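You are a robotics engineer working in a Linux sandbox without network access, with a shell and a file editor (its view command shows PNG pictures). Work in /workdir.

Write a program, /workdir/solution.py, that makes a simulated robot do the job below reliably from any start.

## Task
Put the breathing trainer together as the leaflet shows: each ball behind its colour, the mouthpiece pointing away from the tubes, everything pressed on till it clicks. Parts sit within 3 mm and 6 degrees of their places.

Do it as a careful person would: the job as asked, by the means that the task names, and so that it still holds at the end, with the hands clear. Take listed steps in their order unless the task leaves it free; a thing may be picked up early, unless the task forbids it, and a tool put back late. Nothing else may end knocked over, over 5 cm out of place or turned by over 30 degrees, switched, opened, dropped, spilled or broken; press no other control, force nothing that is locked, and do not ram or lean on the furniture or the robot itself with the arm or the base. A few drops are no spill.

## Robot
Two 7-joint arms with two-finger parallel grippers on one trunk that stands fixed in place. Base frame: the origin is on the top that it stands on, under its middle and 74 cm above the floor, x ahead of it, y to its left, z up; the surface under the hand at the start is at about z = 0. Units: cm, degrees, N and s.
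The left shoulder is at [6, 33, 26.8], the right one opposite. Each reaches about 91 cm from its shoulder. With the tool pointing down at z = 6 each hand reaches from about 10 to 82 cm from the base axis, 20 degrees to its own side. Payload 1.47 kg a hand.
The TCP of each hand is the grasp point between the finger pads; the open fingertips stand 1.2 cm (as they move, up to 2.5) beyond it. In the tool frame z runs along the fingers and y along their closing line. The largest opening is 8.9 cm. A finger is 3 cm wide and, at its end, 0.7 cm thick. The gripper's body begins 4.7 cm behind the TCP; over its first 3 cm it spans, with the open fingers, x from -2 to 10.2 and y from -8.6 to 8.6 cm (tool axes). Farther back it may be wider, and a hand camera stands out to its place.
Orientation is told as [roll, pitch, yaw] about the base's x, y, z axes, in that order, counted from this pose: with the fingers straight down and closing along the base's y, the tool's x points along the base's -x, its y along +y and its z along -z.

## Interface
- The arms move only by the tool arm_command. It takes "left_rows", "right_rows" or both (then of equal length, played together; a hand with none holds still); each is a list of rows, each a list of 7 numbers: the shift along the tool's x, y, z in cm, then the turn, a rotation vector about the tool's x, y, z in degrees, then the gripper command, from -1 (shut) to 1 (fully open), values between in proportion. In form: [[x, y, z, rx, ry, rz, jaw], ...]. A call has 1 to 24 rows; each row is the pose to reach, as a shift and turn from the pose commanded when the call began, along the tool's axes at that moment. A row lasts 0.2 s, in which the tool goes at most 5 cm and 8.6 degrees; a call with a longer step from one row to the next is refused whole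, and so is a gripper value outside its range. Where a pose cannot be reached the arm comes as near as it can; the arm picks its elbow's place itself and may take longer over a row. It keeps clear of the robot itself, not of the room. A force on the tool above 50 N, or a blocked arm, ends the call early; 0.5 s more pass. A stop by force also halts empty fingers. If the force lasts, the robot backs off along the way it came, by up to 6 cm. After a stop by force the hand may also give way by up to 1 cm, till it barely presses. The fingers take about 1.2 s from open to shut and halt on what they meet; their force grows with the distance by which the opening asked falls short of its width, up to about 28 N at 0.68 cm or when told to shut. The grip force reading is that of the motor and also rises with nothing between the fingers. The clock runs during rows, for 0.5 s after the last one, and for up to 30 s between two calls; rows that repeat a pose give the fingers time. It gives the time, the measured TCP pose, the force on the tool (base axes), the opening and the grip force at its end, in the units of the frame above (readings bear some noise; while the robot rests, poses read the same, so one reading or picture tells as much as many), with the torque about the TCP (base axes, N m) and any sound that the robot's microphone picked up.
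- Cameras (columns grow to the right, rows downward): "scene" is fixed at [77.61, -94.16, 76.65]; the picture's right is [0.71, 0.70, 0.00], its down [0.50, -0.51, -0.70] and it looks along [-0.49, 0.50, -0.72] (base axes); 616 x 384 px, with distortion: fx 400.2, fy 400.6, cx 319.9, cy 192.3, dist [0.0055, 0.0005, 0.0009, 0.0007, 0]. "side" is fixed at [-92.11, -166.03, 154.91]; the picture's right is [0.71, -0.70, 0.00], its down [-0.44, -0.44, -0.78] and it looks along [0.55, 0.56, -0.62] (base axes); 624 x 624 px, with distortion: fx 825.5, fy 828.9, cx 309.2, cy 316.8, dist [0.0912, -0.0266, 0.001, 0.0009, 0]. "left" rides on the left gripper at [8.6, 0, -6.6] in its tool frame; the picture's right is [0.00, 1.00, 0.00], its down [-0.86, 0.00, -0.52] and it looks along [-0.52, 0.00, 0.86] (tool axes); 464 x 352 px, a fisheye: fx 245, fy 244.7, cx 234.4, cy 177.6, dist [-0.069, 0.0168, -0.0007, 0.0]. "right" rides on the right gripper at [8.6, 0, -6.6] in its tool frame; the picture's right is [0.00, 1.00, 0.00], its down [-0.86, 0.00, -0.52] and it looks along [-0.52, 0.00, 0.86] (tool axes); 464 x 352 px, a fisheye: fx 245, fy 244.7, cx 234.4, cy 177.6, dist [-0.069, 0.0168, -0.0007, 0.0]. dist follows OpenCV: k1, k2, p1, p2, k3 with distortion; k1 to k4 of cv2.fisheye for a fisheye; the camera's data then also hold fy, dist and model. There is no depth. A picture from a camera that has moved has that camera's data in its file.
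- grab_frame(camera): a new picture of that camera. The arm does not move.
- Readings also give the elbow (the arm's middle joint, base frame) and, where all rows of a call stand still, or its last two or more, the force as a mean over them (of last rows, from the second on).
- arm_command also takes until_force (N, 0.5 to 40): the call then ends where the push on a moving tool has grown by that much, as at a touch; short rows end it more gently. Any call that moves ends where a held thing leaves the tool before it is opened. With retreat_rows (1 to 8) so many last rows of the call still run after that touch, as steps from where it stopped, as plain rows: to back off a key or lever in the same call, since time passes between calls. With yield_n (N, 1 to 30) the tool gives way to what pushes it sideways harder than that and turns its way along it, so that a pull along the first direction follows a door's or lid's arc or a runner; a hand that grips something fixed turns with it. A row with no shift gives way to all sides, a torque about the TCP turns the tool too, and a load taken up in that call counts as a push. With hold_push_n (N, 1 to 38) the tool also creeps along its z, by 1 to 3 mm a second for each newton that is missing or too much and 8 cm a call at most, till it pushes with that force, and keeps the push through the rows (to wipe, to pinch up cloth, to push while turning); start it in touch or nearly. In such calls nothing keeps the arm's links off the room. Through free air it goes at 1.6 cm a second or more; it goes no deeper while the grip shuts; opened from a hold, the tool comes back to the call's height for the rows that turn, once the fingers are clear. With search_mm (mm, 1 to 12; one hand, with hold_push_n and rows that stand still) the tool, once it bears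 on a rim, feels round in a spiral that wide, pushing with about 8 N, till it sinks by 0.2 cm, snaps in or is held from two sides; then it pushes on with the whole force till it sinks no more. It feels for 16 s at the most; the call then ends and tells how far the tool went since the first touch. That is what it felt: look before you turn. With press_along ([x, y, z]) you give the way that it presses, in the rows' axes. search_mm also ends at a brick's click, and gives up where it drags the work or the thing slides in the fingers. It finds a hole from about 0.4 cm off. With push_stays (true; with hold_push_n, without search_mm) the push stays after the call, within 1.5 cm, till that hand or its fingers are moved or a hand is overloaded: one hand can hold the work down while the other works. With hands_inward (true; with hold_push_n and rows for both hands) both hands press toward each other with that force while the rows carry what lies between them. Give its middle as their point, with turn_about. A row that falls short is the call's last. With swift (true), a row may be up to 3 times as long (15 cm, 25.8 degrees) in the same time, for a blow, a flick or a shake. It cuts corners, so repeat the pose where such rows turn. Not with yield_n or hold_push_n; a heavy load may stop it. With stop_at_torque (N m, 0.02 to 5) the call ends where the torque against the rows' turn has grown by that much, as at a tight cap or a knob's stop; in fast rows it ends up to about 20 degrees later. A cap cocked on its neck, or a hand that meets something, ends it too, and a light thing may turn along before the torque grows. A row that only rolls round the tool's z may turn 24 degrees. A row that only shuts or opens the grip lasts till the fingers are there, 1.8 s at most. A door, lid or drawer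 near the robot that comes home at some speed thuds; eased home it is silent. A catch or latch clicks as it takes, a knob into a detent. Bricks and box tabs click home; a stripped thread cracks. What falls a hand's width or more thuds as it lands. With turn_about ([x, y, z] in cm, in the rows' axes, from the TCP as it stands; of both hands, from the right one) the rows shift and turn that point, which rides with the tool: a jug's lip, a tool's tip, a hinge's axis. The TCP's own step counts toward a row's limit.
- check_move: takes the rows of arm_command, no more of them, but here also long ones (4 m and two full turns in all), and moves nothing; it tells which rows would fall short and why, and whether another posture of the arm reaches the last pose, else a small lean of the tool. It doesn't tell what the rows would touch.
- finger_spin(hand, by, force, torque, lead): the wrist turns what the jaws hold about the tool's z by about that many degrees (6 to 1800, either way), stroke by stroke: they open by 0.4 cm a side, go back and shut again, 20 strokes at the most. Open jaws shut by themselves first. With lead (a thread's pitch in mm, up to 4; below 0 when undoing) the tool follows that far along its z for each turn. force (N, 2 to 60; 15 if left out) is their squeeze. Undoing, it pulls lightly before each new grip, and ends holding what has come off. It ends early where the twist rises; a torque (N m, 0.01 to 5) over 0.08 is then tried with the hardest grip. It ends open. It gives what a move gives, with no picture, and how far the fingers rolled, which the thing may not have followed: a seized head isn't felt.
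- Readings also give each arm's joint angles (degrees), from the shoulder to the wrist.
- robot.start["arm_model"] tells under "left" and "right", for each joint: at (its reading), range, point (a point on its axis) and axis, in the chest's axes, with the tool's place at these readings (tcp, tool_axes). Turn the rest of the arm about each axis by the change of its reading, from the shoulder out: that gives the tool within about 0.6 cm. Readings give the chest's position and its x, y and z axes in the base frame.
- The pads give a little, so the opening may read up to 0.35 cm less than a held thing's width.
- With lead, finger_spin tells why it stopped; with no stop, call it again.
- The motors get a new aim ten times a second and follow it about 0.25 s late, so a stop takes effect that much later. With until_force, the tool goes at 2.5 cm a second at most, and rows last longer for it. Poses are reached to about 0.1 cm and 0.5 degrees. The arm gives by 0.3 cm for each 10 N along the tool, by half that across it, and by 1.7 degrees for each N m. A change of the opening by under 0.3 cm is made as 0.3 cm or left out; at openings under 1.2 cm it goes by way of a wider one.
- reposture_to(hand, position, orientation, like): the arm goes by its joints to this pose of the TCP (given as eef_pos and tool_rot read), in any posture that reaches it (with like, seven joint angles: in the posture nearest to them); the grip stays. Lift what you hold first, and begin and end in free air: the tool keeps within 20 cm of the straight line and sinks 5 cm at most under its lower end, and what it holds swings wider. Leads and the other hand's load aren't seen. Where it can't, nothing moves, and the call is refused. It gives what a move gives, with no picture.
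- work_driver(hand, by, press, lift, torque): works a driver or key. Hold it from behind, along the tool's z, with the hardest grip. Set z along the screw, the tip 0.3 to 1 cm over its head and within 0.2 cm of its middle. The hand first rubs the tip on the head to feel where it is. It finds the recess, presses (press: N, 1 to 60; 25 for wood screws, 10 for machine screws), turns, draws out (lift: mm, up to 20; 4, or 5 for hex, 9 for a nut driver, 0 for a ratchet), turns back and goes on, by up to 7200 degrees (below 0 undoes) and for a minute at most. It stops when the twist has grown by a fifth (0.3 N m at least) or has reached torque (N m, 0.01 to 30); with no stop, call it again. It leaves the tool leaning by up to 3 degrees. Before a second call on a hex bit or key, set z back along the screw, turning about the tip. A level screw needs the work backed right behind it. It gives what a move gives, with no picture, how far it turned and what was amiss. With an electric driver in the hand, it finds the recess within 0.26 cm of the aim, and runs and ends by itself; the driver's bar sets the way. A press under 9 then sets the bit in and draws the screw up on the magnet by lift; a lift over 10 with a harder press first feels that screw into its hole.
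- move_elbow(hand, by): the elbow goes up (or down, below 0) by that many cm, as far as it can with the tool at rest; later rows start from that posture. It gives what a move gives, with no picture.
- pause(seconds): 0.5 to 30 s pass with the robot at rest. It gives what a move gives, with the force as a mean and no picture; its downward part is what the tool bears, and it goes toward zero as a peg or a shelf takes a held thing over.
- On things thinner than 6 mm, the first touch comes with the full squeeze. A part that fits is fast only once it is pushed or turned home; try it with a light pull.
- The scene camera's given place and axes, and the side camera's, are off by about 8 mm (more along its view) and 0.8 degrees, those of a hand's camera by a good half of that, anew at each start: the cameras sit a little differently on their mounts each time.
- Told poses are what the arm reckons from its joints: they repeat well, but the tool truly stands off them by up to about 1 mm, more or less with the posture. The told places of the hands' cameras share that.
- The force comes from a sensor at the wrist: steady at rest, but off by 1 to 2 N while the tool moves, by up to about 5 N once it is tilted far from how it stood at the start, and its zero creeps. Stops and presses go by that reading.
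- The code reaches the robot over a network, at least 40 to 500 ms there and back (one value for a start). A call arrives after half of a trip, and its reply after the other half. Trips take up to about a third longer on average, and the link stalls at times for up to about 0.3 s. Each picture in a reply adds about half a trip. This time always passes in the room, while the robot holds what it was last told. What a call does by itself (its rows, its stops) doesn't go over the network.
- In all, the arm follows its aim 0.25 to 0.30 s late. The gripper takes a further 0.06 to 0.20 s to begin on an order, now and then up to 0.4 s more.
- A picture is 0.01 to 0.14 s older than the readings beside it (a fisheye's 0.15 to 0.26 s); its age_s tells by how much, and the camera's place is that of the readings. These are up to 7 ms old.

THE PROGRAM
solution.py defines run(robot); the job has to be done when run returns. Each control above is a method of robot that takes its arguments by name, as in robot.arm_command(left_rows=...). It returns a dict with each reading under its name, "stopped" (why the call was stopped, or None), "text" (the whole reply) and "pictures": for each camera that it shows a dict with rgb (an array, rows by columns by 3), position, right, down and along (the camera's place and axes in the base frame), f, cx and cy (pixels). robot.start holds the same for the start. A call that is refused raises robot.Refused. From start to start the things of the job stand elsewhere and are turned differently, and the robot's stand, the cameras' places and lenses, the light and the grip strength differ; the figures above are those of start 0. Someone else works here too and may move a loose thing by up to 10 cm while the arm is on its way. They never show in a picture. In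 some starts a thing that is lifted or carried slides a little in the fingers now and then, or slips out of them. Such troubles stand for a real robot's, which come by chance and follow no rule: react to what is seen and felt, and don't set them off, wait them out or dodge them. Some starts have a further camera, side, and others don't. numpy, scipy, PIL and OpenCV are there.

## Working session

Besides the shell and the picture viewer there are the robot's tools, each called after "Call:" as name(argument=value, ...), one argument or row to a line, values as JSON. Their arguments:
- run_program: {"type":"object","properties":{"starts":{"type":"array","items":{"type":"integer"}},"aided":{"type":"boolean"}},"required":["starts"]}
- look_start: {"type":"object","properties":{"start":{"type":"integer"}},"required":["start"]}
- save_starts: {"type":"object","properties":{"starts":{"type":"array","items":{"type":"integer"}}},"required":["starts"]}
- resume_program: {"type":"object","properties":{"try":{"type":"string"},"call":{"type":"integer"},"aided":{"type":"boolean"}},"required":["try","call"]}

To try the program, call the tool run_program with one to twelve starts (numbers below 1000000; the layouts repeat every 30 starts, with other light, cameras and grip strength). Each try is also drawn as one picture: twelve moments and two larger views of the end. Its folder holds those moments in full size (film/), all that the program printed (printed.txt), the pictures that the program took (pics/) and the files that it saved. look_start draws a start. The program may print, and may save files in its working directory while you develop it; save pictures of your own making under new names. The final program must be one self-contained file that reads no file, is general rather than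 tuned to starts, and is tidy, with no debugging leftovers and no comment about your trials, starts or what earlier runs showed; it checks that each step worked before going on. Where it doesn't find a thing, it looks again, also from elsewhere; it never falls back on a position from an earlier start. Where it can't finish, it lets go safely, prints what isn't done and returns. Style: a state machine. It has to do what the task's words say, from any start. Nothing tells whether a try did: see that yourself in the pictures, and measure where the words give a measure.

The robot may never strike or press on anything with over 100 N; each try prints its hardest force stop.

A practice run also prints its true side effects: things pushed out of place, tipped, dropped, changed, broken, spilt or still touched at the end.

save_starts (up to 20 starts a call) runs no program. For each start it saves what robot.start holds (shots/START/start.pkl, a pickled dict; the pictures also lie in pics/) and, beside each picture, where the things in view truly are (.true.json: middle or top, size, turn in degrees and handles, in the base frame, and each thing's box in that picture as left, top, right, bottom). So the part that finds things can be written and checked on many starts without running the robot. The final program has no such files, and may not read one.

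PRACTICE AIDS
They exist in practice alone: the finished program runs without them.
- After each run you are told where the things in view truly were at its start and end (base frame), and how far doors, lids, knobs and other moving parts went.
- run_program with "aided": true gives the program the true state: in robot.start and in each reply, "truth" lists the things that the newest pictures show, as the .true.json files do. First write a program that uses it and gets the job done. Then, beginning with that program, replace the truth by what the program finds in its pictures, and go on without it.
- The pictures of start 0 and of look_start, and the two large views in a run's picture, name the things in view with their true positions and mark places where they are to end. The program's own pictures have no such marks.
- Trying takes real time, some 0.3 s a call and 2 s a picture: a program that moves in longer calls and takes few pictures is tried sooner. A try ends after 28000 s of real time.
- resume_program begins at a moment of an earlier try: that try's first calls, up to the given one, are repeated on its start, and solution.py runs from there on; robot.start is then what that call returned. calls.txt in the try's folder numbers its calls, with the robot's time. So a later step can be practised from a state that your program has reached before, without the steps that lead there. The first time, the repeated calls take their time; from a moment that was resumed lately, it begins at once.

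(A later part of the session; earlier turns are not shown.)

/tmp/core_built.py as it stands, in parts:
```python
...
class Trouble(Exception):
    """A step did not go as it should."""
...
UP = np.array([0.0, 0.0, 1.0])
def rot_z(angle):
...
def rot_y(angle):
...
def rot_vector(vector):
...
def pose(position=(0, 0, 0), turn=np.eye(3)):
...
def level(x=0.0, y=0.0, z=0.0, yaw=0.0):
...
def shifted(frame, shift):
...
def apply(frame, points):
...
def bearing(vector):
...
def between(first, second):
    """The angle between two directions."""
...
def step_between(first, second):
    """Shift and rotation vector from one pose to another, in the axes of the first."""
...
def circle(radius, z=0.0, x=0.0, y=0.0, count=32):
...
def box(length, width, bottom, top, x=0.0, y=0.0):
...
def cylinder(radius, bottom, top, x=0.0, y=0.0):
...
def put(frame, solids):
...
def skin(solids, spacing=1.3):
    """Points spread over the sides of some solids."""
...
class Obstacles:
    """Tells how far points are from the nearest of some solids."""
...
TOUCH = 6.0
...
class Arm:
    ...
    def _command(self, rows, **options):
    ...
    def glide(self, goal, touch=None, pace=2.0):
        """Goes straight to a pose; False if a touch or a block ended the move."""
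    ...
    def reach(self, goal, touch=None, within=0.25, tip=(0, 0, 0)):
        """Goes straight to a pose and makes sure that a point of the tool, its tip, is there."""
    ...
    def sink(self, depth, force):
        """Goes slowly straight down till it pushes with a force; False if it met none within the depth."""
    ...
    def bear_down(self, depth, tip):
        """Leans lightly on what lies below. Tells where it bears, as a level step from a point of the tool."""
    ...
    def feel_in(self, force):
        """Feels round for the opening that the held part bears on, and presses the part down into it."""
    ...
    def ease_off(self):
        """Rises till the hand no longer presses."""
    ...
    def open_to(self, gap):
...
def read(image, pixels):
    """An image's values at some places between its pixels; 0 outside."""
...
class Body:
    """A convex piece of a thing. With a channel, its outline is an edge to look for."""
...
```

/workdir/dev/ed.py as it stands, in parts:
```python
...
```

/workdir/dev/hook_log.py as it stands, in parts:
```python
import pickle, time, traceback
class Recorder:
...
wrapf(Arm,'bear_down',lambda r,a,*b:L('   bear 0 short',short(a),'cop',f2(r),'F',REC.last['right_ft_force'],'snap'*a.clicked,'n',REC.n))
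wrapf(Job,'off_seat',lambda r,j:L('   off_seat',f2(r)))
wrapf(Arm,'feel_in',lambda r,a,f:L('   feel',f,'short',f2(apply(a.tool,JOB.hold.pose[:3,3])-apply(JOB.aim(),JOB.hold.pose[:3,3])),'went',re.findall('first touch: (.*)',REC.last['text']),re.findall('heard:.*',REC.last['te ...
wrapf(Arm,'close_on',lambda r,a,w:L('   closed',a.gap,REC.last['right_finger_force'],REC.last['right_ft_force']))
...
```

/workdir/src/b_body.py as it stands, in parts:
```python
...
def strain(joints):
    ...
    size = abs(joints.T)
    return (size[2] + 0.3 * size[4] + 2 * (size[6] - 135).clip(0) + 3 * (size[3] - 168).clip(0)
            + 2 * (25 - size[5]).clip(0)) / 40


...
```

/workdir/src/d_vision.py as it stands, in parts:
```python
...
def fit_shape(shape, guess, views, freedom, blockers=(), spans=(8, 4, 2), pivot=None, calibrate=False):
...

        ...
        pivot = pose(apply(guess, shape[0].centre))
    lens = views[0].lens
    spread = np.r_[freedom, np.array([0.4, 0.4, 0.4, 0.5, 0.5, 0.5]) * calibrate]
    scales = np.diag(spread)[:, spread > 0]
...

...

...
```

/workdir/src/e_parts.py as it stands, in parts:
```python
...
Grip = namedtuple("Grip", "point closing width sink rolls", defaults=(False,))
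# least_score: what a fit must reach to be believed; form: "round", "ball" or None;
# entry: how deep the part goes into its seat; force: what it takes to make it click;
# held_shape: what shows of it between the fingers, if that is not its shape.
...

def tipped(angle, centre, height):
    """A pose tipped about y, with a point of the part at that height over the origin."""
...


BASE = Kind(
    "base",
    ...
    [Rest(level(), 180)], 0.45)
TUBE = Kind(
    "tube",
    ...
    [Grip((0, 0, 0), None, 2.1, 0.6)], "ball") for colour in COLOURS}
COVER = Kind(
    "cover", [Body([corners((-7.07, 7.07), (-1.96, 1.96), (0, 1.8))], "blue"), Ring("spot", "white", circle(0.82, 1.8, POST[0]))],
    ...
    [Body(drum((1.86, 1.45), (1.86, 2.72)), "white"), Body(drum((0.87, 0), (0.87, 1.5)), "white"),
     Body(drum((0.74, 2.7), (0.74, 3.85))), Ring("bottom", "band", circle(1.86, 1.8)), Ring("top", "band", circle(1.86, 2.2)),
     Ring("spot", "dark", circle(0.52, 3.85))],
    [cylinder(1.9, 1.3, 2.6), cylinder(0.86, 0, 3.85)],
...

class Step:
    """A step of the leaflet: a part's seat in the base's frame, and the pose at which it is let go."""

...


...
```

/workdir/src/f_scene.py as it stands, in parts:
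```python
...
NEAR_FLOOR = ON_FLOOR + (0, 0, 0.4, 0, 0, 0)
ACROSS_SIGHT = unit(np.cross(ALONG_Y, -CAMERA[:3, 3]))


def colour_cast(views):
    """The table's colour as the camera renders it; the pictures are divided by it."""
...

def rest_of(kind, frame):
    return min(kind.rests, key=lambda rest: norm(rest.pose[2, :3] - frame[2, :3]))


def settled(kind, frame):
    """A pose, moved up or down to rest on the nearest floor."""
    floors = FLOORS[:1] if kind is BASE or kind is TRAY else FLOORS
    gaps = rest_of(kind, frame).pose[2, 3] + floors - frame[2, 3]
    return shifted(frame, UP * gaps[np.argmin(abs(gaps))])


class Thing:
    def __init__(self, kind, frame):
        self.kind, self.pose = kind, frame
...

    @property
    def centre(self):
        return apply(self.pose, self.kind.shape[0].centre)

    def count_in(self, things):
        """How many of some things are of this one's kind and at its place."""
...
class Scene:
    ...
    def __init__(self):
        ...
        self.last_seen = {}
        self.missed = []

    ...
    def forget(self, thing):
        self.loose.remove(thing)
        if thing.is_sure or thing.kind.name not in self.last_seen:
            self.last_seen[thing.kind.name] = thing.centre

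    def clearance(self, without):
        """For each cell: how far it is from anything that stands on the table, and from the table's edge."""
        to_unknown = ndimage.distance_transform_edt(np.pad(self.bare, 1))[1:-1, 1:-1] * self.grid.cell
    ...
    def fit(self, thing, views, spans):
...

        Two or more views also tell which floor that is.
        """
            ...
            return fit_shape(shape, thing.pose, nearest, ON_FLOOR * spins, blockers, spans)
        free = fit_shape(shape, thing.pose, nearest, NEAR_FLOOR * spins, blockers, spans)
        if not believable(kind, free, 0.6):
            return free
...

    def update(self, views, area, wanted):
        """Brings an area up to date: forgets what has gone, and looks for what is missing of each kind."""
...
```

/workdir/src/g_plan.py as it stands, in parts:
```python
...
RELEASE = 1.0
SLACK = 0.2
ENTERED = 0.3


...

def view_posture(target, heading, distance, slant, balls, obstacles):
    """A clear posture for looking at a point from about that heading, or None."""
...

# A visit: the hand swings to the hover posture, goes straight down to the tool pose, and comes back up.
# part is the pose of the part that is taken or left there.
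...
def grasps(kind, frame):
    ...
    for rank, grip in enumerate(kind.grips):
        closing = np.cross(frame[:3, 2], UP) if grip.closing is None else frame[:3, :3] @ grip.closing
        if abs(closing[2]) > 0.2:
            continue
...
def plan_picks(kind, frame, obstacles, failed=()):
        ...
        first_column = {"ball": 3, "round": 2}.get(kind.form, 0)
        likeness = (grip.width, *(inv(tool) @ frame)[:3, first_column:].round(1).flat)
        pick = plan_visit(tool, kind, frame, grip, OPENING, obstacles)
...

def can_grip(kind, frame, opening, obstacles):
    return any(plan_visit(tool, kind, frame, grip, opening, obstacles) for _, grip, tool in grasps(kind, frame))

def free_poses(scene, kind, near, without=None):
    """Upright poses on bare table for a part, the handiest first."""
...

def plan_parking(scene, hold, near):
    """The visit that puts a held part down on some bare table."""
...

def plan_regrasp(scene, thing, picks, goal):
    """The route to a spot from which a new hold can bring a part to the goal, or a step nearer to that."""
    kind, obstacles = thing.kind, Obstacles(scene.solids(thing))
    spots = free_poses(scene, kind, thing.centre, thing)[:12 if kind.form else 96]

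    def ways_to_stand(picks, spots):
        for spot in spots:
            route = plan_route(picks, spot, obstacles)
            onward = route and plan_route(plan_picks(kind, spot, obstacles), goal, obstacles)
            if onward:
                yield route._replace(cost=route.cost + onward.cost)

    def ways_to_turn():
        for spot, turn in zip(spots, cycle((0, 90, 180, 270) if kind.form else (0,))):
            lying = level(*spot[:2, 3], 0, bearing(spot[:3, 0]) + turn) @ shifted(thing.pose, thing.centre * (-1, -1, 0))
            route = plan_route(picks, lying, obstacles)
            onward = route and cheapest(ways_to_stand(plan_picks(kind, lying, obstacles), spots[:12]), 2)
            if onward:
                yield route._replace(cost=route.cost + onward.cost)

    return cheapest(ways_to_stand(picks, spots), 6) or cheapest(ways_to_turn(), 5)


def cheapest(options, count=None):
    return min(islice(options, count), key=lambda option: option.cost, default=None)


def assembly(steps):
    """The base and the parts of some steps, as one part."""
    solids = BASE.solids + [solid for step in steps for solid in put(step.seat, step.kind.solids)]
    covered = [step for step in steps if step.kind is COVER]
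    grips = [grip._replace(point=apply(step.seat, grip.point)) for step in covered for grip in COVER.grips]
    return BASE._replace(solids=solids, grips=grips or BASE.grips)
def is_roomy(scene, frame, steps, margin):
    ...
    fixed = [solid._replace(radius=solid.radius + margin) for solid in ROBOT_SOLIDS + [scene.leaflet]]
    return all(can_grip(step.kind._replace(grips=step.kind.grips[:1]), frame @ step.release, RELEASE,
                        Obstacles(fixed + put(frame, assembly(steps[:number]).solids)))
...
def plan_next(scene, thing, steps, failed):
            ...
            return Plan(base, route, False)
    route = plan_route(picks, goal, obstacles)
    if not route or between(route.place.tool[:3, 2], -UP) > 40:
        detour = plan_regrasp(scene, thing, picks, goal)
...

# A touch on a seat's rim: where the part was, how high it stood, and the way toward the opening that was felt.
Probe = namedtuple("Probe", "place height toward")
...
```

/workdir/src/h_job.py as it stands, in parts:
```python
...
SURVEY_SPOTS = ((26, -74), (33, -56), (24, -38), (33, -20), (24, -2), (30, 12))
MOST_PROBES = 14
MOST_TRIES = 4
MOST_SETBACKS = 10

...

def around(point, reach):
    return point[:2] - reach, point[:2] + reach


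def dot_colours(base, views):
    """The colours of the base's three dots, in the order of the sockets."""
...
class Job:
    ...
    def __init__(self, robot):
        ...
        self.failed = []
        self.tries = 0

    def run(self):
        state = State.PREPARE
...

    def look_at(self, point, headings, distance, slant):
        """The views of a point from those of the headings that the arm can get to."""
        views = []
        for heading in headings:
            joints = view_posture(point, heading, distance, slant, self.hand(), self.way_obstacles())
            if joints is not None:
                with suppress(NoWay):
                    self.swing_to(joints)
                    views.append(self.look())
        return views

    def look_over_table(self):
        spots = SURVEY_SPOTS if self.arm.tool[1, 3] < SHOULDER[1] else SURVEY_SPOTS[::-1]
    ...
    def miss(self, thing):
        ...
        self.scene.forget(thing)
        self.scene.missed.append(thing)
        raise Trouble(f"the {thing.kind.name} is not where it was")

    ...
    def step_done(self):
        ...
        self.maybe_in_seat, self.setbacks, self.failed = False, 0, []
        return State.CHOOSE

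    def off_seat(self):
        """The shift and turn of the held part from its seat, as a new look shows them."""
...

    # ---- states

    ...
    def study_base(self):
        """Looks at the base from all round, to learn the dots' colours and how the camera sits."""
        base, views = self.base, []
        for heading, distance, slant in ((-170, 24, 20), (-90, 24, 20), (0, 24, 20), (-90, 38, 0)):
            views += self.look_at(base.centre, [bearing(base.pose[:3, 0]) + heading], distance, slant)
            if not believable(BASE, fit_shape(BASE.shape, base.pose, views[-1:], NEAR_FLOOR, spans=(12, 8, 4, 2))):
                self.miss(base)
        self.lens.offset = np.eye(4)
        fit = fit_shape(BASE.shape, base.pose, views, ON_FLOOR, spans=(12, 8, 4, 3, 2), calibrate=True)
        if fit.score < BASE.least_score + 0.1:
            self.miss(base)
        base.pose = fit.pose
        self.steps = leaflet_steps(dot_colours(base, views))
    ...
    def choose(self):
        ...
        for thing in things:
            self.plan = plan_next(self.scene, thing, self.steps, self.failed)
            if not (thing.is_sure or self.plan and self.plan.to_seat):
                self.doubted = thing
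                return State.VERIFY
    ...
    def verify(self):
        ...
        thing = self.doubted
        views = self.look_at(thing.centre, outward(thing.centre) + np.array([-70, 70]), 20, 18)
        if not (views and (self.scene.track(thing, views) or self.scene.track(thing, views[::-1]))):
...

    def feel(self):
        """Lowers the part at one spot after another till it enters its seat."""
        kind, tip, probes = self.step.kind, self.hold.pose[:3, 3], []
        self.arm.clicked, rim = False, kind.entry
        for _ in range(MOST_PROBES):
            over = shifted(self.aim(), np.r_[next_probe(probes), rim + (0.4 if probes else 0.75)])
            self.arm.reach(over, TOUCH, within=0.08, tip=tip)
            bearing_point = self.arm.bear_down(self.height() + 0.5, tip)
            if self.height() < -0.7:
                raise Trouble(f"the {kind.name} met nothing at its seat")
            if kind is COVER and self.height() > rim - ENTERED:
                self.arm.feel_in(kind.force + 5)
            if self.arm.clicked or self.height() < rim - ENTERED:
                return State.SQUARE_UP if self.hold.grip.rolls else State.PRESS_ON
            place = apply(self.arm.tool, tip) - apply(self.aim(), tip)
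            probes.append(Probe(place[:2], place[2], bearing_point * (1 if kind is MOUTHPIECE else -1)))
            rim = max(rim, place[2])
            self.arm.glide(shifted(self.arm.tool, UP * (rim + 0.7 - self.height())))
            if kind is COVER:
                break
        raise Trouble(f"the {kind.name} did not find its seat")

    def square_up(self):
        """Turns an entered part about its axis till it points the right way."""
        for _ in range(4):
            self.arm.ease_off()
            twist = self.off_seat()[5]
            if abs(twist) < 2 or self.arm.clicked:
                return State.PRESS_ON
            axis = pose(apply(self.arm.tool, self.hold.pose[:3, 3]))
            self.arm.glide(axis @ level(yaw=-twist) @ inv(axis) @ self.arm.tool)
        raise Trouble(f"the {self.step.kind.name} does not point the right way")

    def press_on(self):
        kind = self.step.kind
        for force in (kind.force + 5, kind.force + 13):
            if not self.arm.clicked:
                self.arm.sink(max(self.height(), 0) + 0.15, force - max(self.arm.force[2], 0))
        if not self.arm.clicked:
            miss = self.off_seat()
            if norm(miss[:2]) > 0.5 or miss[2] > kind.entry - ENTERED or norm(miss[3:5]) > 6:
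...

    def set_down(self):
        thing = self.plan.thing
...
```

```bash
cd /workdir/dev && cp -r ../src ../src_v25 && cat > t.py <<'E'
from ed import *
# body
sub('b_body.py','''    return (size[2] + 0.3 * size[4] + 2 * (size[6] - 135).clip(0) + 3 * (size[3] - 168).clip(0)
            + 2 * (25 - size[5]).clip(0)) / 40''','''    return (2 * (size[1] - 72).clip(0) + size[2] + 3 * (size[3] - 168).clip(0) + 0.3 * size[4]
            + 2 * (25 - size[5]).clip(0) + 2 * (size[6] - 135).clip(0)) / 40''')
# parts
sub('e_parts.py','''# least_score: what a fit must reach to be believed; form: "round", "ball" or None;
''','''# rests: upright first, then ever harder to get up from; grips: the one that seats the part first;
# least_score: what a fit must reach to be believed; form: "round", "ball" or None;
''')
cut('e_parts.py','def tipped(','BASE = Kind(','''def fallen(kind, *turns, period=360):
    """A kind with more rests: turned over by some rotation vectors, and touching the table."""
    cloud = np.vstack([piece.ends[0] for piece in kind.shape if isinstance(piece, Body)])
    frames = [pose(turn=rot_vector(turn)) @ pose(-kind.shape[0].centre) for turn in turns]
    return kind._replace(rests=kind.rests + [
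        Rest(shifted(frame, -UP * apply(frame, cloud)[:, 2].min()), period) for frame in frames])


''')
cut('e_parts.py','TUBE = Kind(','BALLS =','''TUBE = fallen(Kind(
    "tube",
    [Body(drum((1.35, 0), (1.35, 11.5)), "tint", clear=True), Ring("line", "ink", circle(1.42, 10.42)),
     Ring("arc", "ink", circle(1.42, 1.08))],
    [cylinder(1.4, 0, 11.5)],
    [Rest(level(), 0, (TRAY_TOP, 0.0), [Ring("line", "ink", circle(1.42, 10.42))])], 0.42,
    [Grip((0, 0, 10.5), None, 2.8, 2.2), Grip((0, 0, 9.5), None, 2.8, 0.5)], "round", 0.65, 17,
    [Ring("line", "shade", circle(1.42, 10.42)), Ring("arc", "shade", circle(1.42, 1.08))]),
    (0, 90, 0), period=180)
''')
cut('e_parts.py','COVER = Kind(','class Step','''COVER = fallen(Kind(
    "cover",
    [Body([corners((-7.07, 7.07), (-1.96, 1.96), (0, 1.8))], "blue"),
     Ring("spot", "white", circle(0.82, 1.8, POST[0]))],
    [box(14.2, 4, 0, 1.8)], [Rest(level(), 180)], 0.6,
    [*(Grip((x, 0, 0.9), ALONG_Y, 4.0, 0.6) for x in (0, -5.5, 5.5)),
     *(Grip((x, 0, 0.9), ALONG_Z, 1.8, 0.8) for x in (-5.5, 5.5))], None, 0.65, 21),
    (0, 90, 0), (0, -90, 0), (90, 0, 0), (-90, 0, 0), (180, 0, 0), period=180)
FILTER = fallen(Kind(
    "filter",
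    [Body(drum((1.86, 1.45), (1.86, 2.72)), "white"), Body(drum((0.87, 0), (0.87, 1.5)), "white"),
     Body(drum((0.74, 2.7), (0.74, 3.85))), Ring("spot", "dark", circle(0.52, 3.85)),
     Ring("bottom", "band", circle(1.86, 1.8)), Ring("top", "band", circle(1.86, 2.2))],
    [cylinder(1.9, 1.3, 2.6), cylinder(0.86, 0, 3.85)], [Rest(level(), 0)], 0.5,
    [Grip((0, 0, 1.92), None, 3.8, 1.0)], "round", 1.1, 17),
    *np.outer((52, 132, 180, 90), ALONG_Y))
MOUTHPIECE = fallen(Kind(
    "mouthpiece",
    [Body(drum((1.22, 0), *dome(1.22, 2.4, 0.69, (0, 20, 40, 60, 80))), "orange"),
     Body([oval(1.07, 0.54, 0.3), oval(0.95, 0.44, 3.15)], "orange"),
     Body([oval(1.1, 0.59, 3.15), oval(1.1, 0.59, 3.35)], "orange"), Ring("spot", "shade", oval(0.83, 0.33, 3.35))],
    [cylinder(1.25, 0, 3.1), box(2.2, 3.4, 1.5, 3.05, 0, -1.7)], [Rest(level(), 360)], 0.5,
    [Grip((0, 0, 1.5), ALONG_X, 2.5, 1.0, True), Grip((0, -1.05, 2.2), ALONG_Y, 4.6, 0.6),
     Grip((0, 0, 1.5), ALONG_Z, 3.1, 0.6)], None, 1.0, 12),
    (41, 0, 0), *np.outer((94, -94, 148, -148, 180), ALONG_Y))


''')
sub('e_parts.py','''     Body(drum((0.74, 2.7), (0.74, 3.85))), Ring("spot", "dark", circle(0.52, 3.85)),
     Ring("bottom", "band", circle(1.86, 1.8)), Ring("top", "band", circle(1.86, 2.2))],''','''     Body(drum((0.74, 2.7), (0.74, 3.85))), Ring("bottom", "band", circle(1.86, 1.8)),
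     Ring("top", "band", circle(1.86, 2.2)), Ring("spot", "dark", circle(0.52, 3.85))],''')
# scene
cut('f_scene.py','def rest_of(','class Thing','''def rest_of(kind, frame):
    axes = slice(2 if kind.form else 0, 3)
    return min(kind.rests, key=lambda rest: norm(rest.pose[2, axes] - frame[2, axes]))


def settled(kind, frame):
    """A pose, moved up or down to rest on the nearest floor."""
    floors = FLOORS[:1] if kind is BASE or kind is TRAY else FLOORS
    gaps = floors + apply(rest_of(kind, frame).pose, kind.shape[0].centre)[2] - apply(frame, kind.shape[0].centre)[2]
    return shifted(frame, UP * gaps[np.argmin(abs(gaps))])


''')
sub('f_scene.py','''    def count_in(self''','''    @property
    def is_upright(self):
        return rest_of(self.kind, self.pose) is self.kind.rests[0]

    def count_in(self''')
sub('f_scene.py','''Two or more views also tell which floor that is.''','''Two or more views also tell which floor that is, and how far a fallen thing is tipped.''')
sub('f_scene.py','''        free = fit_shape(shape, thing.pose, nearest, NEAR_FLOOR * spins, blockers, spans)
''','''        free = fit_shape(shape, thing.pose, nearest, NEAR_FLOOR * spins if thing.is_upright else TIPPED, blockers, spans)
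''')
sub('f_scene.py','ACROSS_SIGHT =','TIPPED = NEAR_FLOOR + (0, 0, 0, 4, 4, 0)\nACROSS_SIGHT =')
sub('f_scene.py','''    def update(self, views, area, wanted):''','''    def study(self, thing, views):
        """Finds out afresh how a thing lies; False if the views do not show it at about its place."""
        self.loose.remove(thing)
        found = [other for other in self.spot(thing.kind, views, around(thing.centre, 5)) if other.count_in([thing])]
        self.loose.append(thing)
        if found:
            thing.pose, thing.is_sure = found[0].pose, True
        return bool(found)

    def update(self, views, area, wanted):''')
sub('f_scene.py','def colour_cast(','''def around(point, reach):
    return point[:2] - reach, point[:2] + reach


def colour_cast(''')
cut('h_job.py','def around(','def dot_colours')
sub('f_scene.py','''        if thing.is_sure or thing.kind.name not in self.last_seen:
            self.last_seen[thing.kind.name] = thing.centre
''','''        if thing.is_sure or thing.kind.name not in self.last_seen:
            self.last_seen[thing.kind.name] = thing.centre
        if not thing.is_sure:
            self.mirages.append(thing)
''')
sub('f_scene.py','self.missed','self.mirages',0)
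sub('h_job.py','        self.scene.missed.append(thing)\n','')
sub('h_job.py','self.scene.missed','self.scene.mirages',0)
# plan
cut('g_plan.py','def view_posture(','# A visit','''def view_postures(target, heading, distance, slant, balls, obstacles):
    """The clear postures for looking at a point from about that heading, the best first."""
    options = []
    for farther in (0, 5, 10):
        for aside in range(-180, 180, 15):
            joints = posture(view_pose(target, heading + aside, distance + farther, slant))
            if joints is not None and room_at(joints, balls, obstacles) > 1.5:
                options.append((abs(aside) / 40 + farther / 4 + strain(joints), joints))
    return [joints for _, joints in sorted(options, key=lambda option: option[0])]


''')
sub('g_plan.py','''        closing = np.cross(frame[:3, 2], UP) if grip.closing is None else frame[:3, :3] @ grip.closing
''','''        axis = UP if kind.form == "ball" else frame[:3, 2]
        closing = np.cross(axis, UP) if grip.closing is None else frame[:3, :3] @ grip.closing
''')
sub('g_plan.py','''likeness = (grip.width, *(inv''','''likeness = (*grip.point, grip.width, *(inv''')
sub('g_plan.py','def can_grip(','''def plan_seating(picks, goal, obstacles):
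    return plan_route([route for route in picks if route.grip is route.kind.grips[0]], goal, obstacles)


def can_grip(''')
cut('g_plan.py','def free_poses(','def plan_parking','''def free_poses(scene, kind, near, without=None, rest=None):
    """Poses on bare table for a part, the handiest first; upright, if no other rest is given."""
    grid, clearance, rest = scene.grid, scene.clearance(without), rest or kind.rests[0]
    outline = np.unique(skin(put(rest.pose, kind.solids))[:, :2].round(), axis=0)
    spots = grid.points()[::4, ::4, :2][clearance[::4, ::4] > 3]
    handiness = (abs(norm(spots - SHOULDER[:2], axis=1) - 30) / 8 + norm(spots - near[:2], axis=1) / 15
                 + (18 - spots[:, 0]).clip(0) / 6)
    options = []
    for yaw in range(0, 360, 30) if rest.period else (0,):
        cells = (spots[:, None] + outline @ rot_z(yaw)[:2, :2].T - TABLE_AREA[0]) / grid.cell
        room = read(clearance, cells[..., ::-1]).min(axis=1)
        costs = handiness + (5 - room).clip(0) / 1.5
        options += [(cost, *spot, yaw) for cost, spot in zip(costs[room > 1], spots[room > 1])]
    return [level(x, y, 0, yaw) @ rest.pose for _, x, y, yaw in sorted(options)]


''')
cut('g_plan.py','def plan_regrasp(','def cheapest','''def plan_regrasp(scene, thing, picks, goal):
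    """The route to a spot from which a new hold can bring a part to the goal, or a step nearer to that."""
    kind, obstacles = thing.kind, Obstacles(scene.solids(thing))
    rank = [rest is rest_of(kind, thing.pose) for rest in kind.rests].index(True)
    spots = [free_poses(scene, kind, thing.centre, thing, rest)[:96 if rest.period else 12]
             for rest in kind.rests[:rank + 1]]

    def ways(picks, spots, onward):
        """The routes to those of the spots from which the job can go on, with the cost of that."""
        for spot in spots:
            route = plan_route(picks, spot, obstacles)
            later = route and onward(plan_picks(kind, spot, obstacles))
            if later:
                yield route._replace(cost=route.cost + later.cost)

    def stand_up(picks, count=12):
        return cheapest(ways(picks, spots[0][:count], lambda picks: plan_seating(picks, goal, obstacles)), count // 12)

    def tip_up(picks, count=12):
        return cheapest(ways(picks, [spot for some in spots[1:rank] for spot in some[:count]], stand_up), count // 12)

    def turn_round(onward):
        lying = inv(level(*thing.centre[:2], 0, 0)) @ shifted(thing.pose, UP * 0)
        return cheapest(ways(picks, free_poses(scene, kind, thing.centre, thing, Rest(lying, 360))[:96], onward), 5)

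    return stand_up(picks, 96) or tip_up(picks, 48) or turn_round(lambda picks: stand_up(picks) or tip_up(picks))


''')
sub('g_plan.py','''for step in covered for grip in COVER.grips]''','''for step in covered for grip in COVER.grips[:1]]''')
cut('g_plan.py','''    route = plan_route(picks, goal, obstacles)
    if not route or between''','# A touch on','''    route = plan_seating(picks, goal, obstacles)
    detour = None if route and thing.is_upright else plan_regrasp(scene, thing, picks, goal)
    return Plan(thing, detour, False) if detour else route and Plan(thing, route, True)


''')
E
python3 t.py && sed -n '/def plan_regrasp/,/^def cheapest/p' ../src/g_plan.py | head -3; cat t_plan.py
```

```text
def plan_regrasp(scene, thing, picks, goal):
    """The route to a spot from which a new hold can bring a part to the goal, or a step nearer to that."""
    kind, obstacles = thing.kind, Obstacles(scene.solids(thing))
from truthscene import *
import time,sys
from multiprocessing import Pool
def desc(v): 
    z=v.tool[:3,2]; return '%d/%.1f'%(between(z,-UP),v.cost)
def one(s):
    sc=scene_of(s)
    if sc.leaflet is None:
        sheet=level(47,-45,0,0)@pose(turn=rot_y(LEAFLET_TILT)); sc.leaflet=put(sheet,[box(12,LEAFLET_WIDTH+42,0,LEAFLET_LENGTH,6,20)])[0]
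    ys=[t.pose[1,3] for t in sc.loose]; g=sc.grid; sc.bare=(g.y>min(ys)-6)&(g.y<max(ys)+8)&(g.x<46)
    base=sc.of_kind(BASE)[0]; out=[]; t0=time.time(); steps=leaflet_steps(COLOURS)
    for st in steps:
        th=sc.of_kind(st.kind)[0]
        for k in range(4):
            P=plan_next(sc,th,steps,())
            if not P: out.append(st.kind.name[:3]+' NONE'); break
            t,r=P.thing,P.route
            if P.to_seat:
                if r.cost>5: out.append(st.kind.name[:3]+' '+desc(r.pick)+'>'+desc(r.place))
                break
            out.append('move %s (%.0f,%.0f,%.0f)>(%.0f,%.0f,%.0f) '%(r.kind.name[:3],*t.pose[:2,3],bearing(t.pose[:3,1])-90,*r.place.part[:2,3],bearing(r.place.part[:3,0]))+desc(r.pick)+'>'+desc(r.place)); t.pose=r.place.part
        sc.loose.remove(th); sc.seated.append(st)
    return '%d %.0fs '%(s,time.time()-t0)+' | '.join(out)
if __name__=='__main__':
    for l in Pool(2).imap(one,[int(a) for a in sys.argv[1:]] or range(30)): print(l,flush=True)
```

```bash
cd /workdir/dev && cat > t.py <<'E'
from ed import *
cut('g_plan.py','def plan_regrasp(','def cheapest','''def plan_regrasp(scene, thing, picks, goal):
    """The route to a spot from which a new hold can bring a part to the goal, or a step nearer to that."""
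    kind, obstacles = thing.kind, Obstacles(scene.solids(thing))
    rank = [rest is rest_of(kind, thing.pose) for rest in kind.rests].index(True)
    spots = [free_poses(scene, kind, thing.centre, thing, rest) for rest in kind.rests[:rank + 1]]

    def ways(picks, spots, onward):
        """The routes to those of the spots from which there is a way onward, with the cost of both."""
        for spot in spots if picks else ():
            route = plan_route(picks, spot, obstacles)
            later = route and onward(plan_picks(kind, spot, obstacles))
            if later:
                yield route._replace(cost=route.cost + later.cost)

    def seat(picks):
        return plan_seating(picks, goal, obstacles)

    def stand_up(picks, count=12, choices=1):
        return cheapest(ways(picks, spots[0][:count], seat), choices)

    def tip_up(picks, count=12, choices=1):
        return cheapest(ways(picks, [spot for some in spots[1:rank] for spot in some[:count]], stand_up), choices)

    def turn_round(picks):
        return cheapest(ways(picks, spots[rank][:96], lambda picks: stand_up(picks) or tip_up(picks)), 4)

    return stand_up(picks, 12 if kind.form else 96, 6) or tip_up(picks, 48, 4) or turn_round(picks)


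''')
# job
cut('h_job.py','    def look_at(','    def look_over_table','''    def look_at(self, point, headings, distance, slant):
        """The views of a point from about each of the headings, as far as the arm can get there."""
        views = []
        for heading in headings:
            for joints in view_postures(point, heading, distance, slant, self.hand(), self.way_obstacles())[:15:5]:
                with suppress(NoWay):
                    self.swing_to(joints)
                    views.append(self.look())
                    break
        return views

''')
cut('h_job.py','        base, views = self.base, []\n','        base.pose = fit.pose','''        base, views = self.base, []
        for heading, distance, slant in ((-170, 24, 20), (-90, 24, 20), (0, 24, 20), (-90, 38, 0)):
            views += self.look_at(base.centre, [bearing(base.pose[:3, 0]) + heading], distance, slant)
        fit = fit_shape(BASE.shape, base.pose, views, ON_FLOOR, spans=(32, 24, 16, 12, 8, 4, 3, 2), calibrate=True)
        if not believable(BASE, fit, 1.45):
            self.lens.offset = np.eye(4)
            self.miss(base)
''')
sub('d_vision.py','''    lens = views[0].lens
''','''    if not views:
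        return Fit(guess, 0.0, 0)
    lens = views[0].lens
''')
sub('h_job.py','''            self.plan = plan_next(self.scene, thing, self.steps, self.failed)
            if not (thing.is_sure or self.plan and self.plan.to_seat):
''','''            self.plan = (thing.is_sure or thing.is_upright) and plan_next(self.scene, thing, self.steps, self.failed)
            if not (thing.is_sure or self.plan and self.plan.to_seat):
''')
cut('h_job.py','        views = self.look_at(thing.centre, outward(thing.centre) + np.array([-70, 70]), 20, 18)','        return State.CHOOSE','''        views = self.look_at(thing.centre, outward(thing.centre) + np.array([-100, 0, 100]), 20, 22)
        if not self.scene.study(thing, views):
            self.miss(thing)
''')
cut('h_job.py','    def feel(self):','    def set_down','''    def feel(self):
        """Lowers the part at one spot after another till it enters its seat."""
        kind, probes = self.step.kind, []
        self.arm.clicked, self.presses, rim = False, 0, kind.entry
        for _ in range(1 if kind is COVER else MOST_PROBES):
            tip = self.hold.pose[:3, 3]
            over = shifted(self.aim(), np.r_[next_probe(probes), rim + (0.4 if probes else 0.75)])
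            self.arm.reach(over, TOUCH, within=0.08, tip=tip)
            bearing_point = self.arm.bear_down(self.height() + 0.5, tip)
            if self.height() < -0.7:
                raise Trouble(f"the {kind.name} met nothing at its seat")
            if kind is COVER and self.height() > rim - ENTERED:
                self.arm.feel_in(kind.force + 5)
            if self.arm.clicked or self.height() < rim - ENTERED:
                return State.SQUARE_UP if self.hold.grip.rolls and not self.arm.clicked else State.PRESS_ON
            place = apply(self.arm.tool, tip) - apply(self.aim(), tip)
            probes.append(Probe(place[:2], place[2], bearing_point * (1 if kind is MOUTHPIECE else -1)))
            rim = max(rim, place[2])
            self.arm.glide(shifted(self.arm.tool, UP * (rim + 0.7 - self.height())))
            self.look()
        raise Trouble(f"the {kind.name} did not find its seat")

    def square_up(self):
        """Turns an entered part about its foot till it stands straight and points the right way."""
        kind = self.step.kind
        for _ in range(4):
            self.arm.ease_off()
            self.follow(self.base, [self.look()])
            miss = step_between(self.base.pose @ self.place, self.arm.tool @ self.hold.pose)
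            if norm(miss[:2]) > 0.5 or miss[2] > kind.entry - ENTERED / 2 or norm(miss[3:5]) > 8:
                raise Trouble(f"the {kind.name} is not in its seat")
            if norm(miss[3:]) < 2 or self.arm.clicked:
                return State.PRESS_ON
            self.arm.glide(self.arm.tool @ self.hold.pose @ small_move(miss * (0, 0, 0, -1, -1, -1)) @ inv(self.hold.pose))
        raise Trouble(f"the {kind.name} does not stand straight")

    def press_on(self):
        """Presses, harder each time, till the part clicks."""
        if not self.arm.clicked and self.presses < len(EXTRA_FORCES):
            force = self.step.kind.force + EXTRA_FORCES[self.presses]
            self.presses += 1
            self.arm.sink(max(self.height(), 0) + 0.15, force - max(self.arm.force[2], 0))
            if not self.arm.clicked:
                return State.SQUARE_UP
        self.maybe_in_seat = True
        self.let_go()
        return self.step_done() if self.arm.clicked else State.CHECK

''')
cut('h_job.py','    def off_seat(self):','    # ---- states')
sub('h_job.py','MOST_PROBES = 14','EXTRA_FORCES = (5, 8, 13)\nMOST_PROBES = 14')
sub('h_job.py','MOST_SETBACKS = 10','MOST_SETBACKS = 14')
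sub('h_job.py','        self.tries = 0\n','        self.tries = 0\n        self.presses = 0\n')
sub('dev/hook_log.py',"wrapf(Job,'off_seat',lambda r,j:L('   off_seat',f2(r)))\n","""wrapf(Job,'follow',lambda r,j,t,v:sys._getframe(2).f_code.co_name=='square_up' and L('   off_seat',f2(step_between(j.base.pose@j.place,j.arm.tool@j.hold.pose))))\n""")
sub('dev/hook_log.py','import pickle, time, traceback','import pickle, time, traceback, sys')
E
python3 t.py; cat > t_fall.py <<'E'
from truthscene import *
import time,sys
from multiprocessing import Pool
def one(a):
    s,ki,ri=a; rng=np.random.default_rng(s*100+ki*10+ri)
    sc=scene_of(s)
    if sc.leaflet is None:
        sheet=level(47,-45,0,0)@pose(turn=rot_y(LEAFLET_TILT)); sc.leaflet=put(sheet,[box(12,LEAFLET_WIDTH+42,0,LEAFLET_LENGTH,6,20)])[0]
    ys=[t.pose[1,3] for t in sc.loose]; g=sc.grid; sc.bare=(g.y>min(ys)-6)&(g.y<max(ys)+8)&(g.x<46)
    steps=leaflet_steps(COLOURS); t0=time.time()
    for st in steps[:ki]: sc.loose.remove(sc.of_kind(st.kind)[0]); sc.seated.append(st)
    kind=steps[ki].kind; th=sc.of_kind(kind)[0]; sc.loose.remove(th); c=th.centre; base=sc.of_kind(BASE)[0]
    while True:
        p=c+(base.centre-c)*rng.uniform(0,.6)+rng.normal(0,5,3); th=Thing(kind,level(*p[:2],0,rng.uniform(0,360))@kind.rests[ri].pose)
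        if Obstacles(sc.solids()).distance(skin(put(th.pose,kind.solids))+(0,0,.1)).min()>0: break
    sc.loose.append(th); out=[]; at=th.centre
    for k in range(6):
        P=plan_next(sc,th,steps,())
        if not P: out.append('NONE'); break
        t,r=P.thing,P.route
        if P.to_seat: break
        t.pose=r.place.part; out.append('%s%d(%d>%d)'%(r.kind.name[0],[x is rest_of(t.kind,t.pose) for x in t.kind.rests].index(True),between(r.pick.tool[:3,2],-UP),between(r.place.tool[:3,2],-UP)))
    return '%s r%d s%d (%.0f,%.0f) %.0fs '%(kind.name,ri,s,*at[:2],time.time()-t0)+' '.join(out)
if __name__=='__main__':
    st=leaflet_steps(COLOURS); n=int(sys.argv[1]); o=int(sys.argv[2]); jobs=[((7*ki+3*ri+11*k+o)%30,ki,ri) for ki in map(int,sys.argv[3:] or (1,6,7,8)) for ri in range(len(st[ki].kind.rests)) for k in range(n)]
    for l in Pool(2).imap(one,jobs): print(l,flush=True)
E
timeout 560 python3 t_fall.py 3 0
```

```text
tube r0 s7 (37,5) 3s 
tube r0 s18 (17,-5) 2s 
tube r0 s29 (29,-29) 1s 
tube r1 s10 (30,-34) 20s t0(40>50)
tube r1 s21 (24,-17) 22s t0(31>59)
tube r1 s2 (10,4) 18s t0(40>50)
cover r0 s12 (33,-54) 0s 
cover r0 s23 (19,-62) 0s 
cover r0 s4 (48,-76) 0s 
cover r1 s15 (31,2) 61s 
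cover r1 s26 (36,-60) 56s b0(0>0)
cover r1 s7 (36,-18) 54s 
cover r2 s18 (38,-29) 61s NONE
cover r2 s29 (35,-48) 62s 
cover r2 s10 (40,-57) 62s NONE
```

```bash
cd /workdir && grep -B8 -A14 "slipped" runs/025_start107/log.txt | grep -v "^CHOOSE\|^RECOVER" | head -24 | cut -c1-250; grep -h "slipped" runs/*/log.txt | cut -c1-330; grep -l slipped runs/*/log.txt; ls runs | grep -c start
```

```text
   ballcolour 0.109 others [0.30 0.38 0.11] err [-0.08 0.05 -0.00]
   plan ('cover', True, 'lean 0>0 cost 1.0', '[33.94 -73.52 0.00]', '[23.28 -52.86 12.50]')
PICK call 226 t None cpu 41
   track cover True 1.00/137 err [-0.11 -0.03 -0.00] dyaw -0.2 tilt 0.0/0
   track cover True 1.00/142 0.99/279 1.00/279 err [-0.11 -0.03 0.00] dyaw -0.2 tilt 0.0/0
   closed 4.0 27.2 [0.3, -0.1, 0.7]
   hold0 0.99/130 0.99 bias [0.00 -0.09 -0.02 -0.02 0.04 0.18] err [0.03 0.14 -0.02] dyaw -0.3 tilt 0.1/0
   !! Trouble the part slipped out of the fingers | call 239 tool [34.09 -73.55 18.78] gap 0.68 stopped in row 9 (right hand): the held thing left the tool; the commanded pose is now the measured one [0.7, 0.3, 0.3]
CHECK call 240 t 377.9 cpu 41
   track base True 0.99/180 0.99/180 err [-0.06 0.01 -0.05] dyaw 0.0
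   misfit cover 0.06/130 [-0.06 0.01 -0.04 0.04 0.04 0.23] err [-10.76 20.79 12.46] dyaw 165.2 tilt 0.1/0
   track base True 0.90/167 0.90/167 err [-0.08 0.03 -0.05] dyaw -0.0
   misfit cover 0.08/123 [-0.01 0.02 -0.05 0.35 0.05 1.55] err [-10.77 20.77 12.45] dyaw 166.5 tilt 0.3/0
FIND call 246 t None cpu 42
   spot cover 2 views [0.89 0.85 0.45 0.43 0.24]  ['err [-0.16 -0.04 -0.00] dyaw 0.2 tilt 0.0/0']
   spot filter 2 views [0.19 0.15 0.15 0.12 0.12]  []
   plan ('cover', True, 'lean 0>0 cost 1.0', '[33.94 -73.64 0.00]', '[23.32 -52.85 12.50]')
PICK call 252 t None cpu 42
--
   sink True [0.32 12.50] short [-0.01 0.01 0.08] F [-0.6, 0.7, 0.9] ['heard: snap'] n 341
   plan ('mouthpiece', True, 'lean 0>0 cost 2.3', '[11.02 -74.22 0.00]', '[18.17 -57.92 4.40]')
PICK call 343 t 531.6 cpu 49
   track mouthpiece True 0.71/61 err [-0.08 -0.01 -0.05] dyaw -0.8 tilt 0.0/0
   track mouthpiece True 0.96/102 0.89/168 0.89/165 err [-0.09 -0.03 -0.05] dyaw -0.6 tilt 0.0/0
   !! Dropped the part slipped out of the fingers | call 269 tool [45.92 -68.96 18.76] gap 2.66 stopped in row 8 (right hand): the held thing left the tool; the commanded pose is now the measured one [0.2, -0.1, 0.3]
   !! Dropped the part slipped out of the fingers | call 75 tool [15.02 -51.28 16.78] gap 0.0 stopped in row 6 (right hand): the held thing left the tool; the commanded pose is now the measured one [-0.3, 0.0, -0.5]
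   !! Dropped the part slipped out of the fingers | call 86 tool [0.55 -67.83 22.83] gap 0.0 stopped in row 3 (right hand): the held thing left the tool; the commanded pose is now the measured one [0.2, -0.2, 0.3]
   !! Trouble the part slipped out of the fingers | call 239 tool [34.09 -73.55 18.78] gap 0.68 stopped in row 9 (right hand): the held thing left the tool; the commanded pose is now the measured one [0.7, 0.3, 0.3]
   !! Trouble the part slipped out of the fingers | call 356 tool [11.15 -74.26 11.09] gap 0.0 stopped in row 5 (right hand): the held thing left the tool; the commanded pose is now the measured one [0.3, -0.3, 1.2]
runs/016_start46/log.txt
runs/016_start57/log.txt
runs/018_start56/log.txt
runs/025_start107/log.txt
59
```

```bash
cd /workdir/dev && cat > t.py <<'E'
from ed import *
cut('g_plan.py','def plan_regrasp(','def cheapest','''def plan_regrasp(scene, thing, picks, goal):
    """The route to a rest from which a new hold can bring a part to the goal, or a step nearer to that."""
    kind, obstacles = thing.kind, Obstacles(scene.solids(thing))
    ranks = [rest is rest_of(kind, thing.pose) for rest in kind.rests].index(True) + 1
    spots = [free_poses(scene, kind, thing.centre, thing, rest) for rest in kind.rests[:ranks]]

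    def ways(picks, ranks, turns):
        """The routes to the first few rests from which there is a way onward, with the cost of that."""
        for rank in range(ranks if picks else 0):
            for number, spot in enumerate(spots[rank][:turns if kind.rests[rank].period else turns // 8]):
                route = plan_route(picks, spot, obstacles)
                if route and onward(rank, number):
                    yield route._replace(cost=route.cost + onward(rank, number).cost + REGRASP_COST)

    @lru_cache(maxsize=None)
    def onward(rank, number):
        if rank:
            return next(ways(plan_picks(kind, spots[rank][number], obstacles), rank, 16), None)
        return plan_seating(plan_picks(first_grip(kind), spots[0][number], obstacles), goal, obstacles)

    return cheapest(ways(picks, ranks, 96), 5)


''')
sub('g_plan.py','def plan_seating(','''def first_grip(kind):
    return kind._replace(grips=kind.grips[:1])


def plan_seating(''')
sub('g_plan.py','can_grip(step.kind._replace(grips=step.kind.grips[:1]), ','can_grip(first_grip(step.kind), ')
sub('g_plan.py','SLACK = 0.2\n','SLACK = 0.2\nREGRASP_COST = 3.0\n')
cut('e_parts.py','COVER = fallen(','FILTER =','''COVER = Kind(
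    "cover",
    [Body([corners((-7.07, 7.07), (-1.96, 1.96), (0, 1.8))], "blue"),
     Ring("spot", "white", circle(0.82, 1.8, POST[0]))],
    [box(14.2, 4, 0, 1.8)], [Rest(level(), 180)], 0.6,
    [Grip((x, 0, 0.9), ALONG_Y, 4.0, 0.6) for x in (0, -5.5, 5.5)], None, 0.65, 21)
''')
E
python3 t.py; timeout 560 python3 t_fall.py 3 0
```

```text
tube r0 s7 (37,5) 2s 
tube r0 s18 (17,-5) 2s 
tube r0 s29 (29,-29) 1s 
tube r1 s10 (30,-34) 11s t0(40>50)
tube r1 s21 (24,-17) 12s t0(31>59)
tube r1 s2 (10,4) 9s t0(40>50)
cover r0 s12 (33,-54) 0s 
cover r0 s23 (19,-62) 0s 
cover r0 s4 (48,-76) 0s 
filter r0 s19 (34,-35) 2s b0(0>0)
filter r0 s0 (16,-57) 1s 
filter r0 s11 (14,-57) 1s 
filter r1 s22 (21,-22) 41s NONE
filter r1 s3 (36,-52) 10s f1(31>31) f0(22>30)
filter r1 s14 (41,-56) 10s f0(31>21)
filter r2 s25 (40,-49) 16s b0(0>0) f1(40>40) f0(40>12)
filter r2 s6 (22,-54) 11s b0(0>0) f1(40>40) f0(11>41)
filter r2 s17 (12,-56) 10s b0(0>0) f1(58>22) f0(11>41)
filter r3 s28 (24,-57) 24s f2(40>8) f1(40>40) f0(11>41)
filter r3 s9 (29,-21) 21s f2(31>17) f1(52>28) f0(40>12)
filter r3 s20 (31,-48) 22s f2(31>17) f1(40>40) f0(40>12)
filter r4 s1 (21,-60) 13s f1(11>49) f0(22>30)
filter r4 s12 (1,-47) 15s f1(22>60) f0(40>12)
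filter r4 s23 (23,-47) 14s f1(40>2) f0(22>30)
mouthpiece r0 s26 (30,-63) 1s m0(0>0)
mouthpiece r0 s7 (20,-10) 1s m0(22>22)
mouthpiece r0 s18 (18,-37) 1s m0(31>31)
mouthpiece r1 s29 (36,-63) 1s m0(40>1)
mouthpiece r1 s10 (31,-66) 1s m0(31>10)
mouthpiece r1 s21 (19,-63) 1s m0(31>10)
mouthpiece r2 s2 (15,-26) 7s m2(31>31) m0(58>36)
mouthpiece r2 s13 (26,-57) 4s m2(11>11) m0(52>42)
mouthpiece r2 s24 (27,-42) 5s m2(11>11) m0(52>42)
mouthpiece r3 s5 (18,-48) 1s m0(40>54)
mouthpiece r3 s16 (22,-76) 1s m0(58>36)
mouthpiece r3 s27 (18,-77) 1s m0(52>42)
mouthpiece r4 s8 (27,-58) 5s m4(11>11) m2(52>2) m0(52>42)
mouthpiece r4 s19 (20,-53) 8s b0(0>0) m4(0>0) m2(58>4) m0(40>54)
mouthpiece r4 s0 (23,-76) 3s m2(52>2) m0(58>36)
mouthpiece r5 s11 (31,-60) 3s m3(52>2) m0(58>36)
mouthpiece r5 s22 (19,-37) 10s m5(31>31) m3(52>2) m0(40>54)
mouthpiece r5 s3 (25,-69) 5s m5(11>11) m3(52>2) m0(58>36)
mouthpiece r6 s14 (24,-71) 7s m4(11>43) m2(0>54) m0(52>42)
mouthpiece r6 s25 (32,-60) 9s m4(11>43) m2(0>54) m0(52>42)
mouthpiece r6 s6 (28,-64) 7s m4(11>43) m2(0>54) m0(40>54)
```

```bash
cd /workdir/dev && cat build.py sum.py && cat > hook_drop.py <<'E'
# practice only: lets each part go once on its first lift, to exercise the recovery
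DROP=('tube','ball','cover','filter','mouthpiece')
_rise=Job.rise; DROPPED=set(); RNG=np.random.default_rng(int(time.time()*1000)%100000)
def rise_and_drop(s):
    if sys._getframe(1).f_code.co_name=='pick' and s.plan.thing.kind is not BASE and s.step.name not in DROPPED and s.step.kind.name.split()[-1] in DROP:
        DROPPED.add(s.step.name); h=RNG.uniform(6,16); L('   DROP',s.step.kind.name,'%.0f'%h,f2(s.plan.thing.centre))
        s.arm.glide(shifted(s.arm.tool,UP*h)); w=s.arm.held_width
        s.arm.open_to(w+0.9); s.arm.jaw=-1.0; s.arm.held_width=w; s.arm._command([[0,0,0,0,0,0,-1.0]]*2)
    _rise(s)
Job.rise=rise_and_drop
_give=Job.give_up; _find=Job.find
def find_once(s):
    try: return _find(s)
    except Trouble: s.setbacks=99; raise
Job.find=find_once
def skip(s):
    if not s.steps or len(s.scene.seated)==len(s.steps) or not s.scene.of_kind(BASE): return _give(s)
    st=s.step; L('   LOST',st.name); _give(s)
    s.steps=[o for o in s.steps if o is not st and not (st.kind is TUBE and o.kind.form=='ball' and norm((o.seat-st.seat)[:2,3])<.1) and not (st.kind is FILTER and o.kind is MOUTHPIECE)]
    s.maybe_in_seat,s.setbacks,s.failed=False,0,[]
    return State.CHOOSE
Job.give_up=skip
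E
cd .. && python3 dev/build.py log drop && python3 -c "import solution" && rm -f log.txt
```

```text
import sys,glob
def source(hooks=()):
    s=''.join(open(f).read() for f in sorted(glob.glob('/workdir/src/*.py')))
    for h in hooks: s+='\n'+open(f'/workdir/dev/hook_{h}.py').read()
    return s
if __name__=='__main__':
    out='/workdir/solution.py'
    open(out,'w').write(source(sys.argv[1:]).rstrip()+'\n')
import sys,glob,re
for d in sorted(glob.glob(f'/workdir/runs/{sys.argv[1]}*')):
    try: L=open(d+'/log.txt').read().split('\n')
    except FileNotFoundError: continue
    out=[]; 
    for l in L:
        m=re.match(r"   plan \('([a-z ]+)', (\w+)",l)
        if m: out.append('| '+m[1][:3]+('' if m[2]=='True' else '>'))
        m=re.match(r'   (sink|feel|bear) (True |False )?(\[.*?\]|\d+) short \[(.*?)\]',l)
        if m and '2.50' not in m[3]: out.append(('f' if m[1]=='feel' else 't' if m[1]=='bear' else 'P' if float(m[3].strip('[]').split()[1])>10 else 't')+('%.2f'%float(m[4].split()[2]))+('*' if 'snap' in l else ''))
        if l.startswith('VERIFY'): out.append('V')
        if l.startswith('FIND'): out.append('F')
        if 'Error' in l: out.append('ERROR '+l)
        if l.startswith('INSPECT'): out.append('END')
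        if 'SLID' in l: out.append('SLID')
        if '!!' in l: out.append('!!'+re.sub(r'Trouble (the )?','',l[6:].split('|')[0]).strip()[:38]+'@'+re.search(r'call (\d+)',l)[1])
    print(d.split('/')[-1],' '.join(out)[:int(sys.argv[2]) if len(sys.argv)>2 else 900])
```

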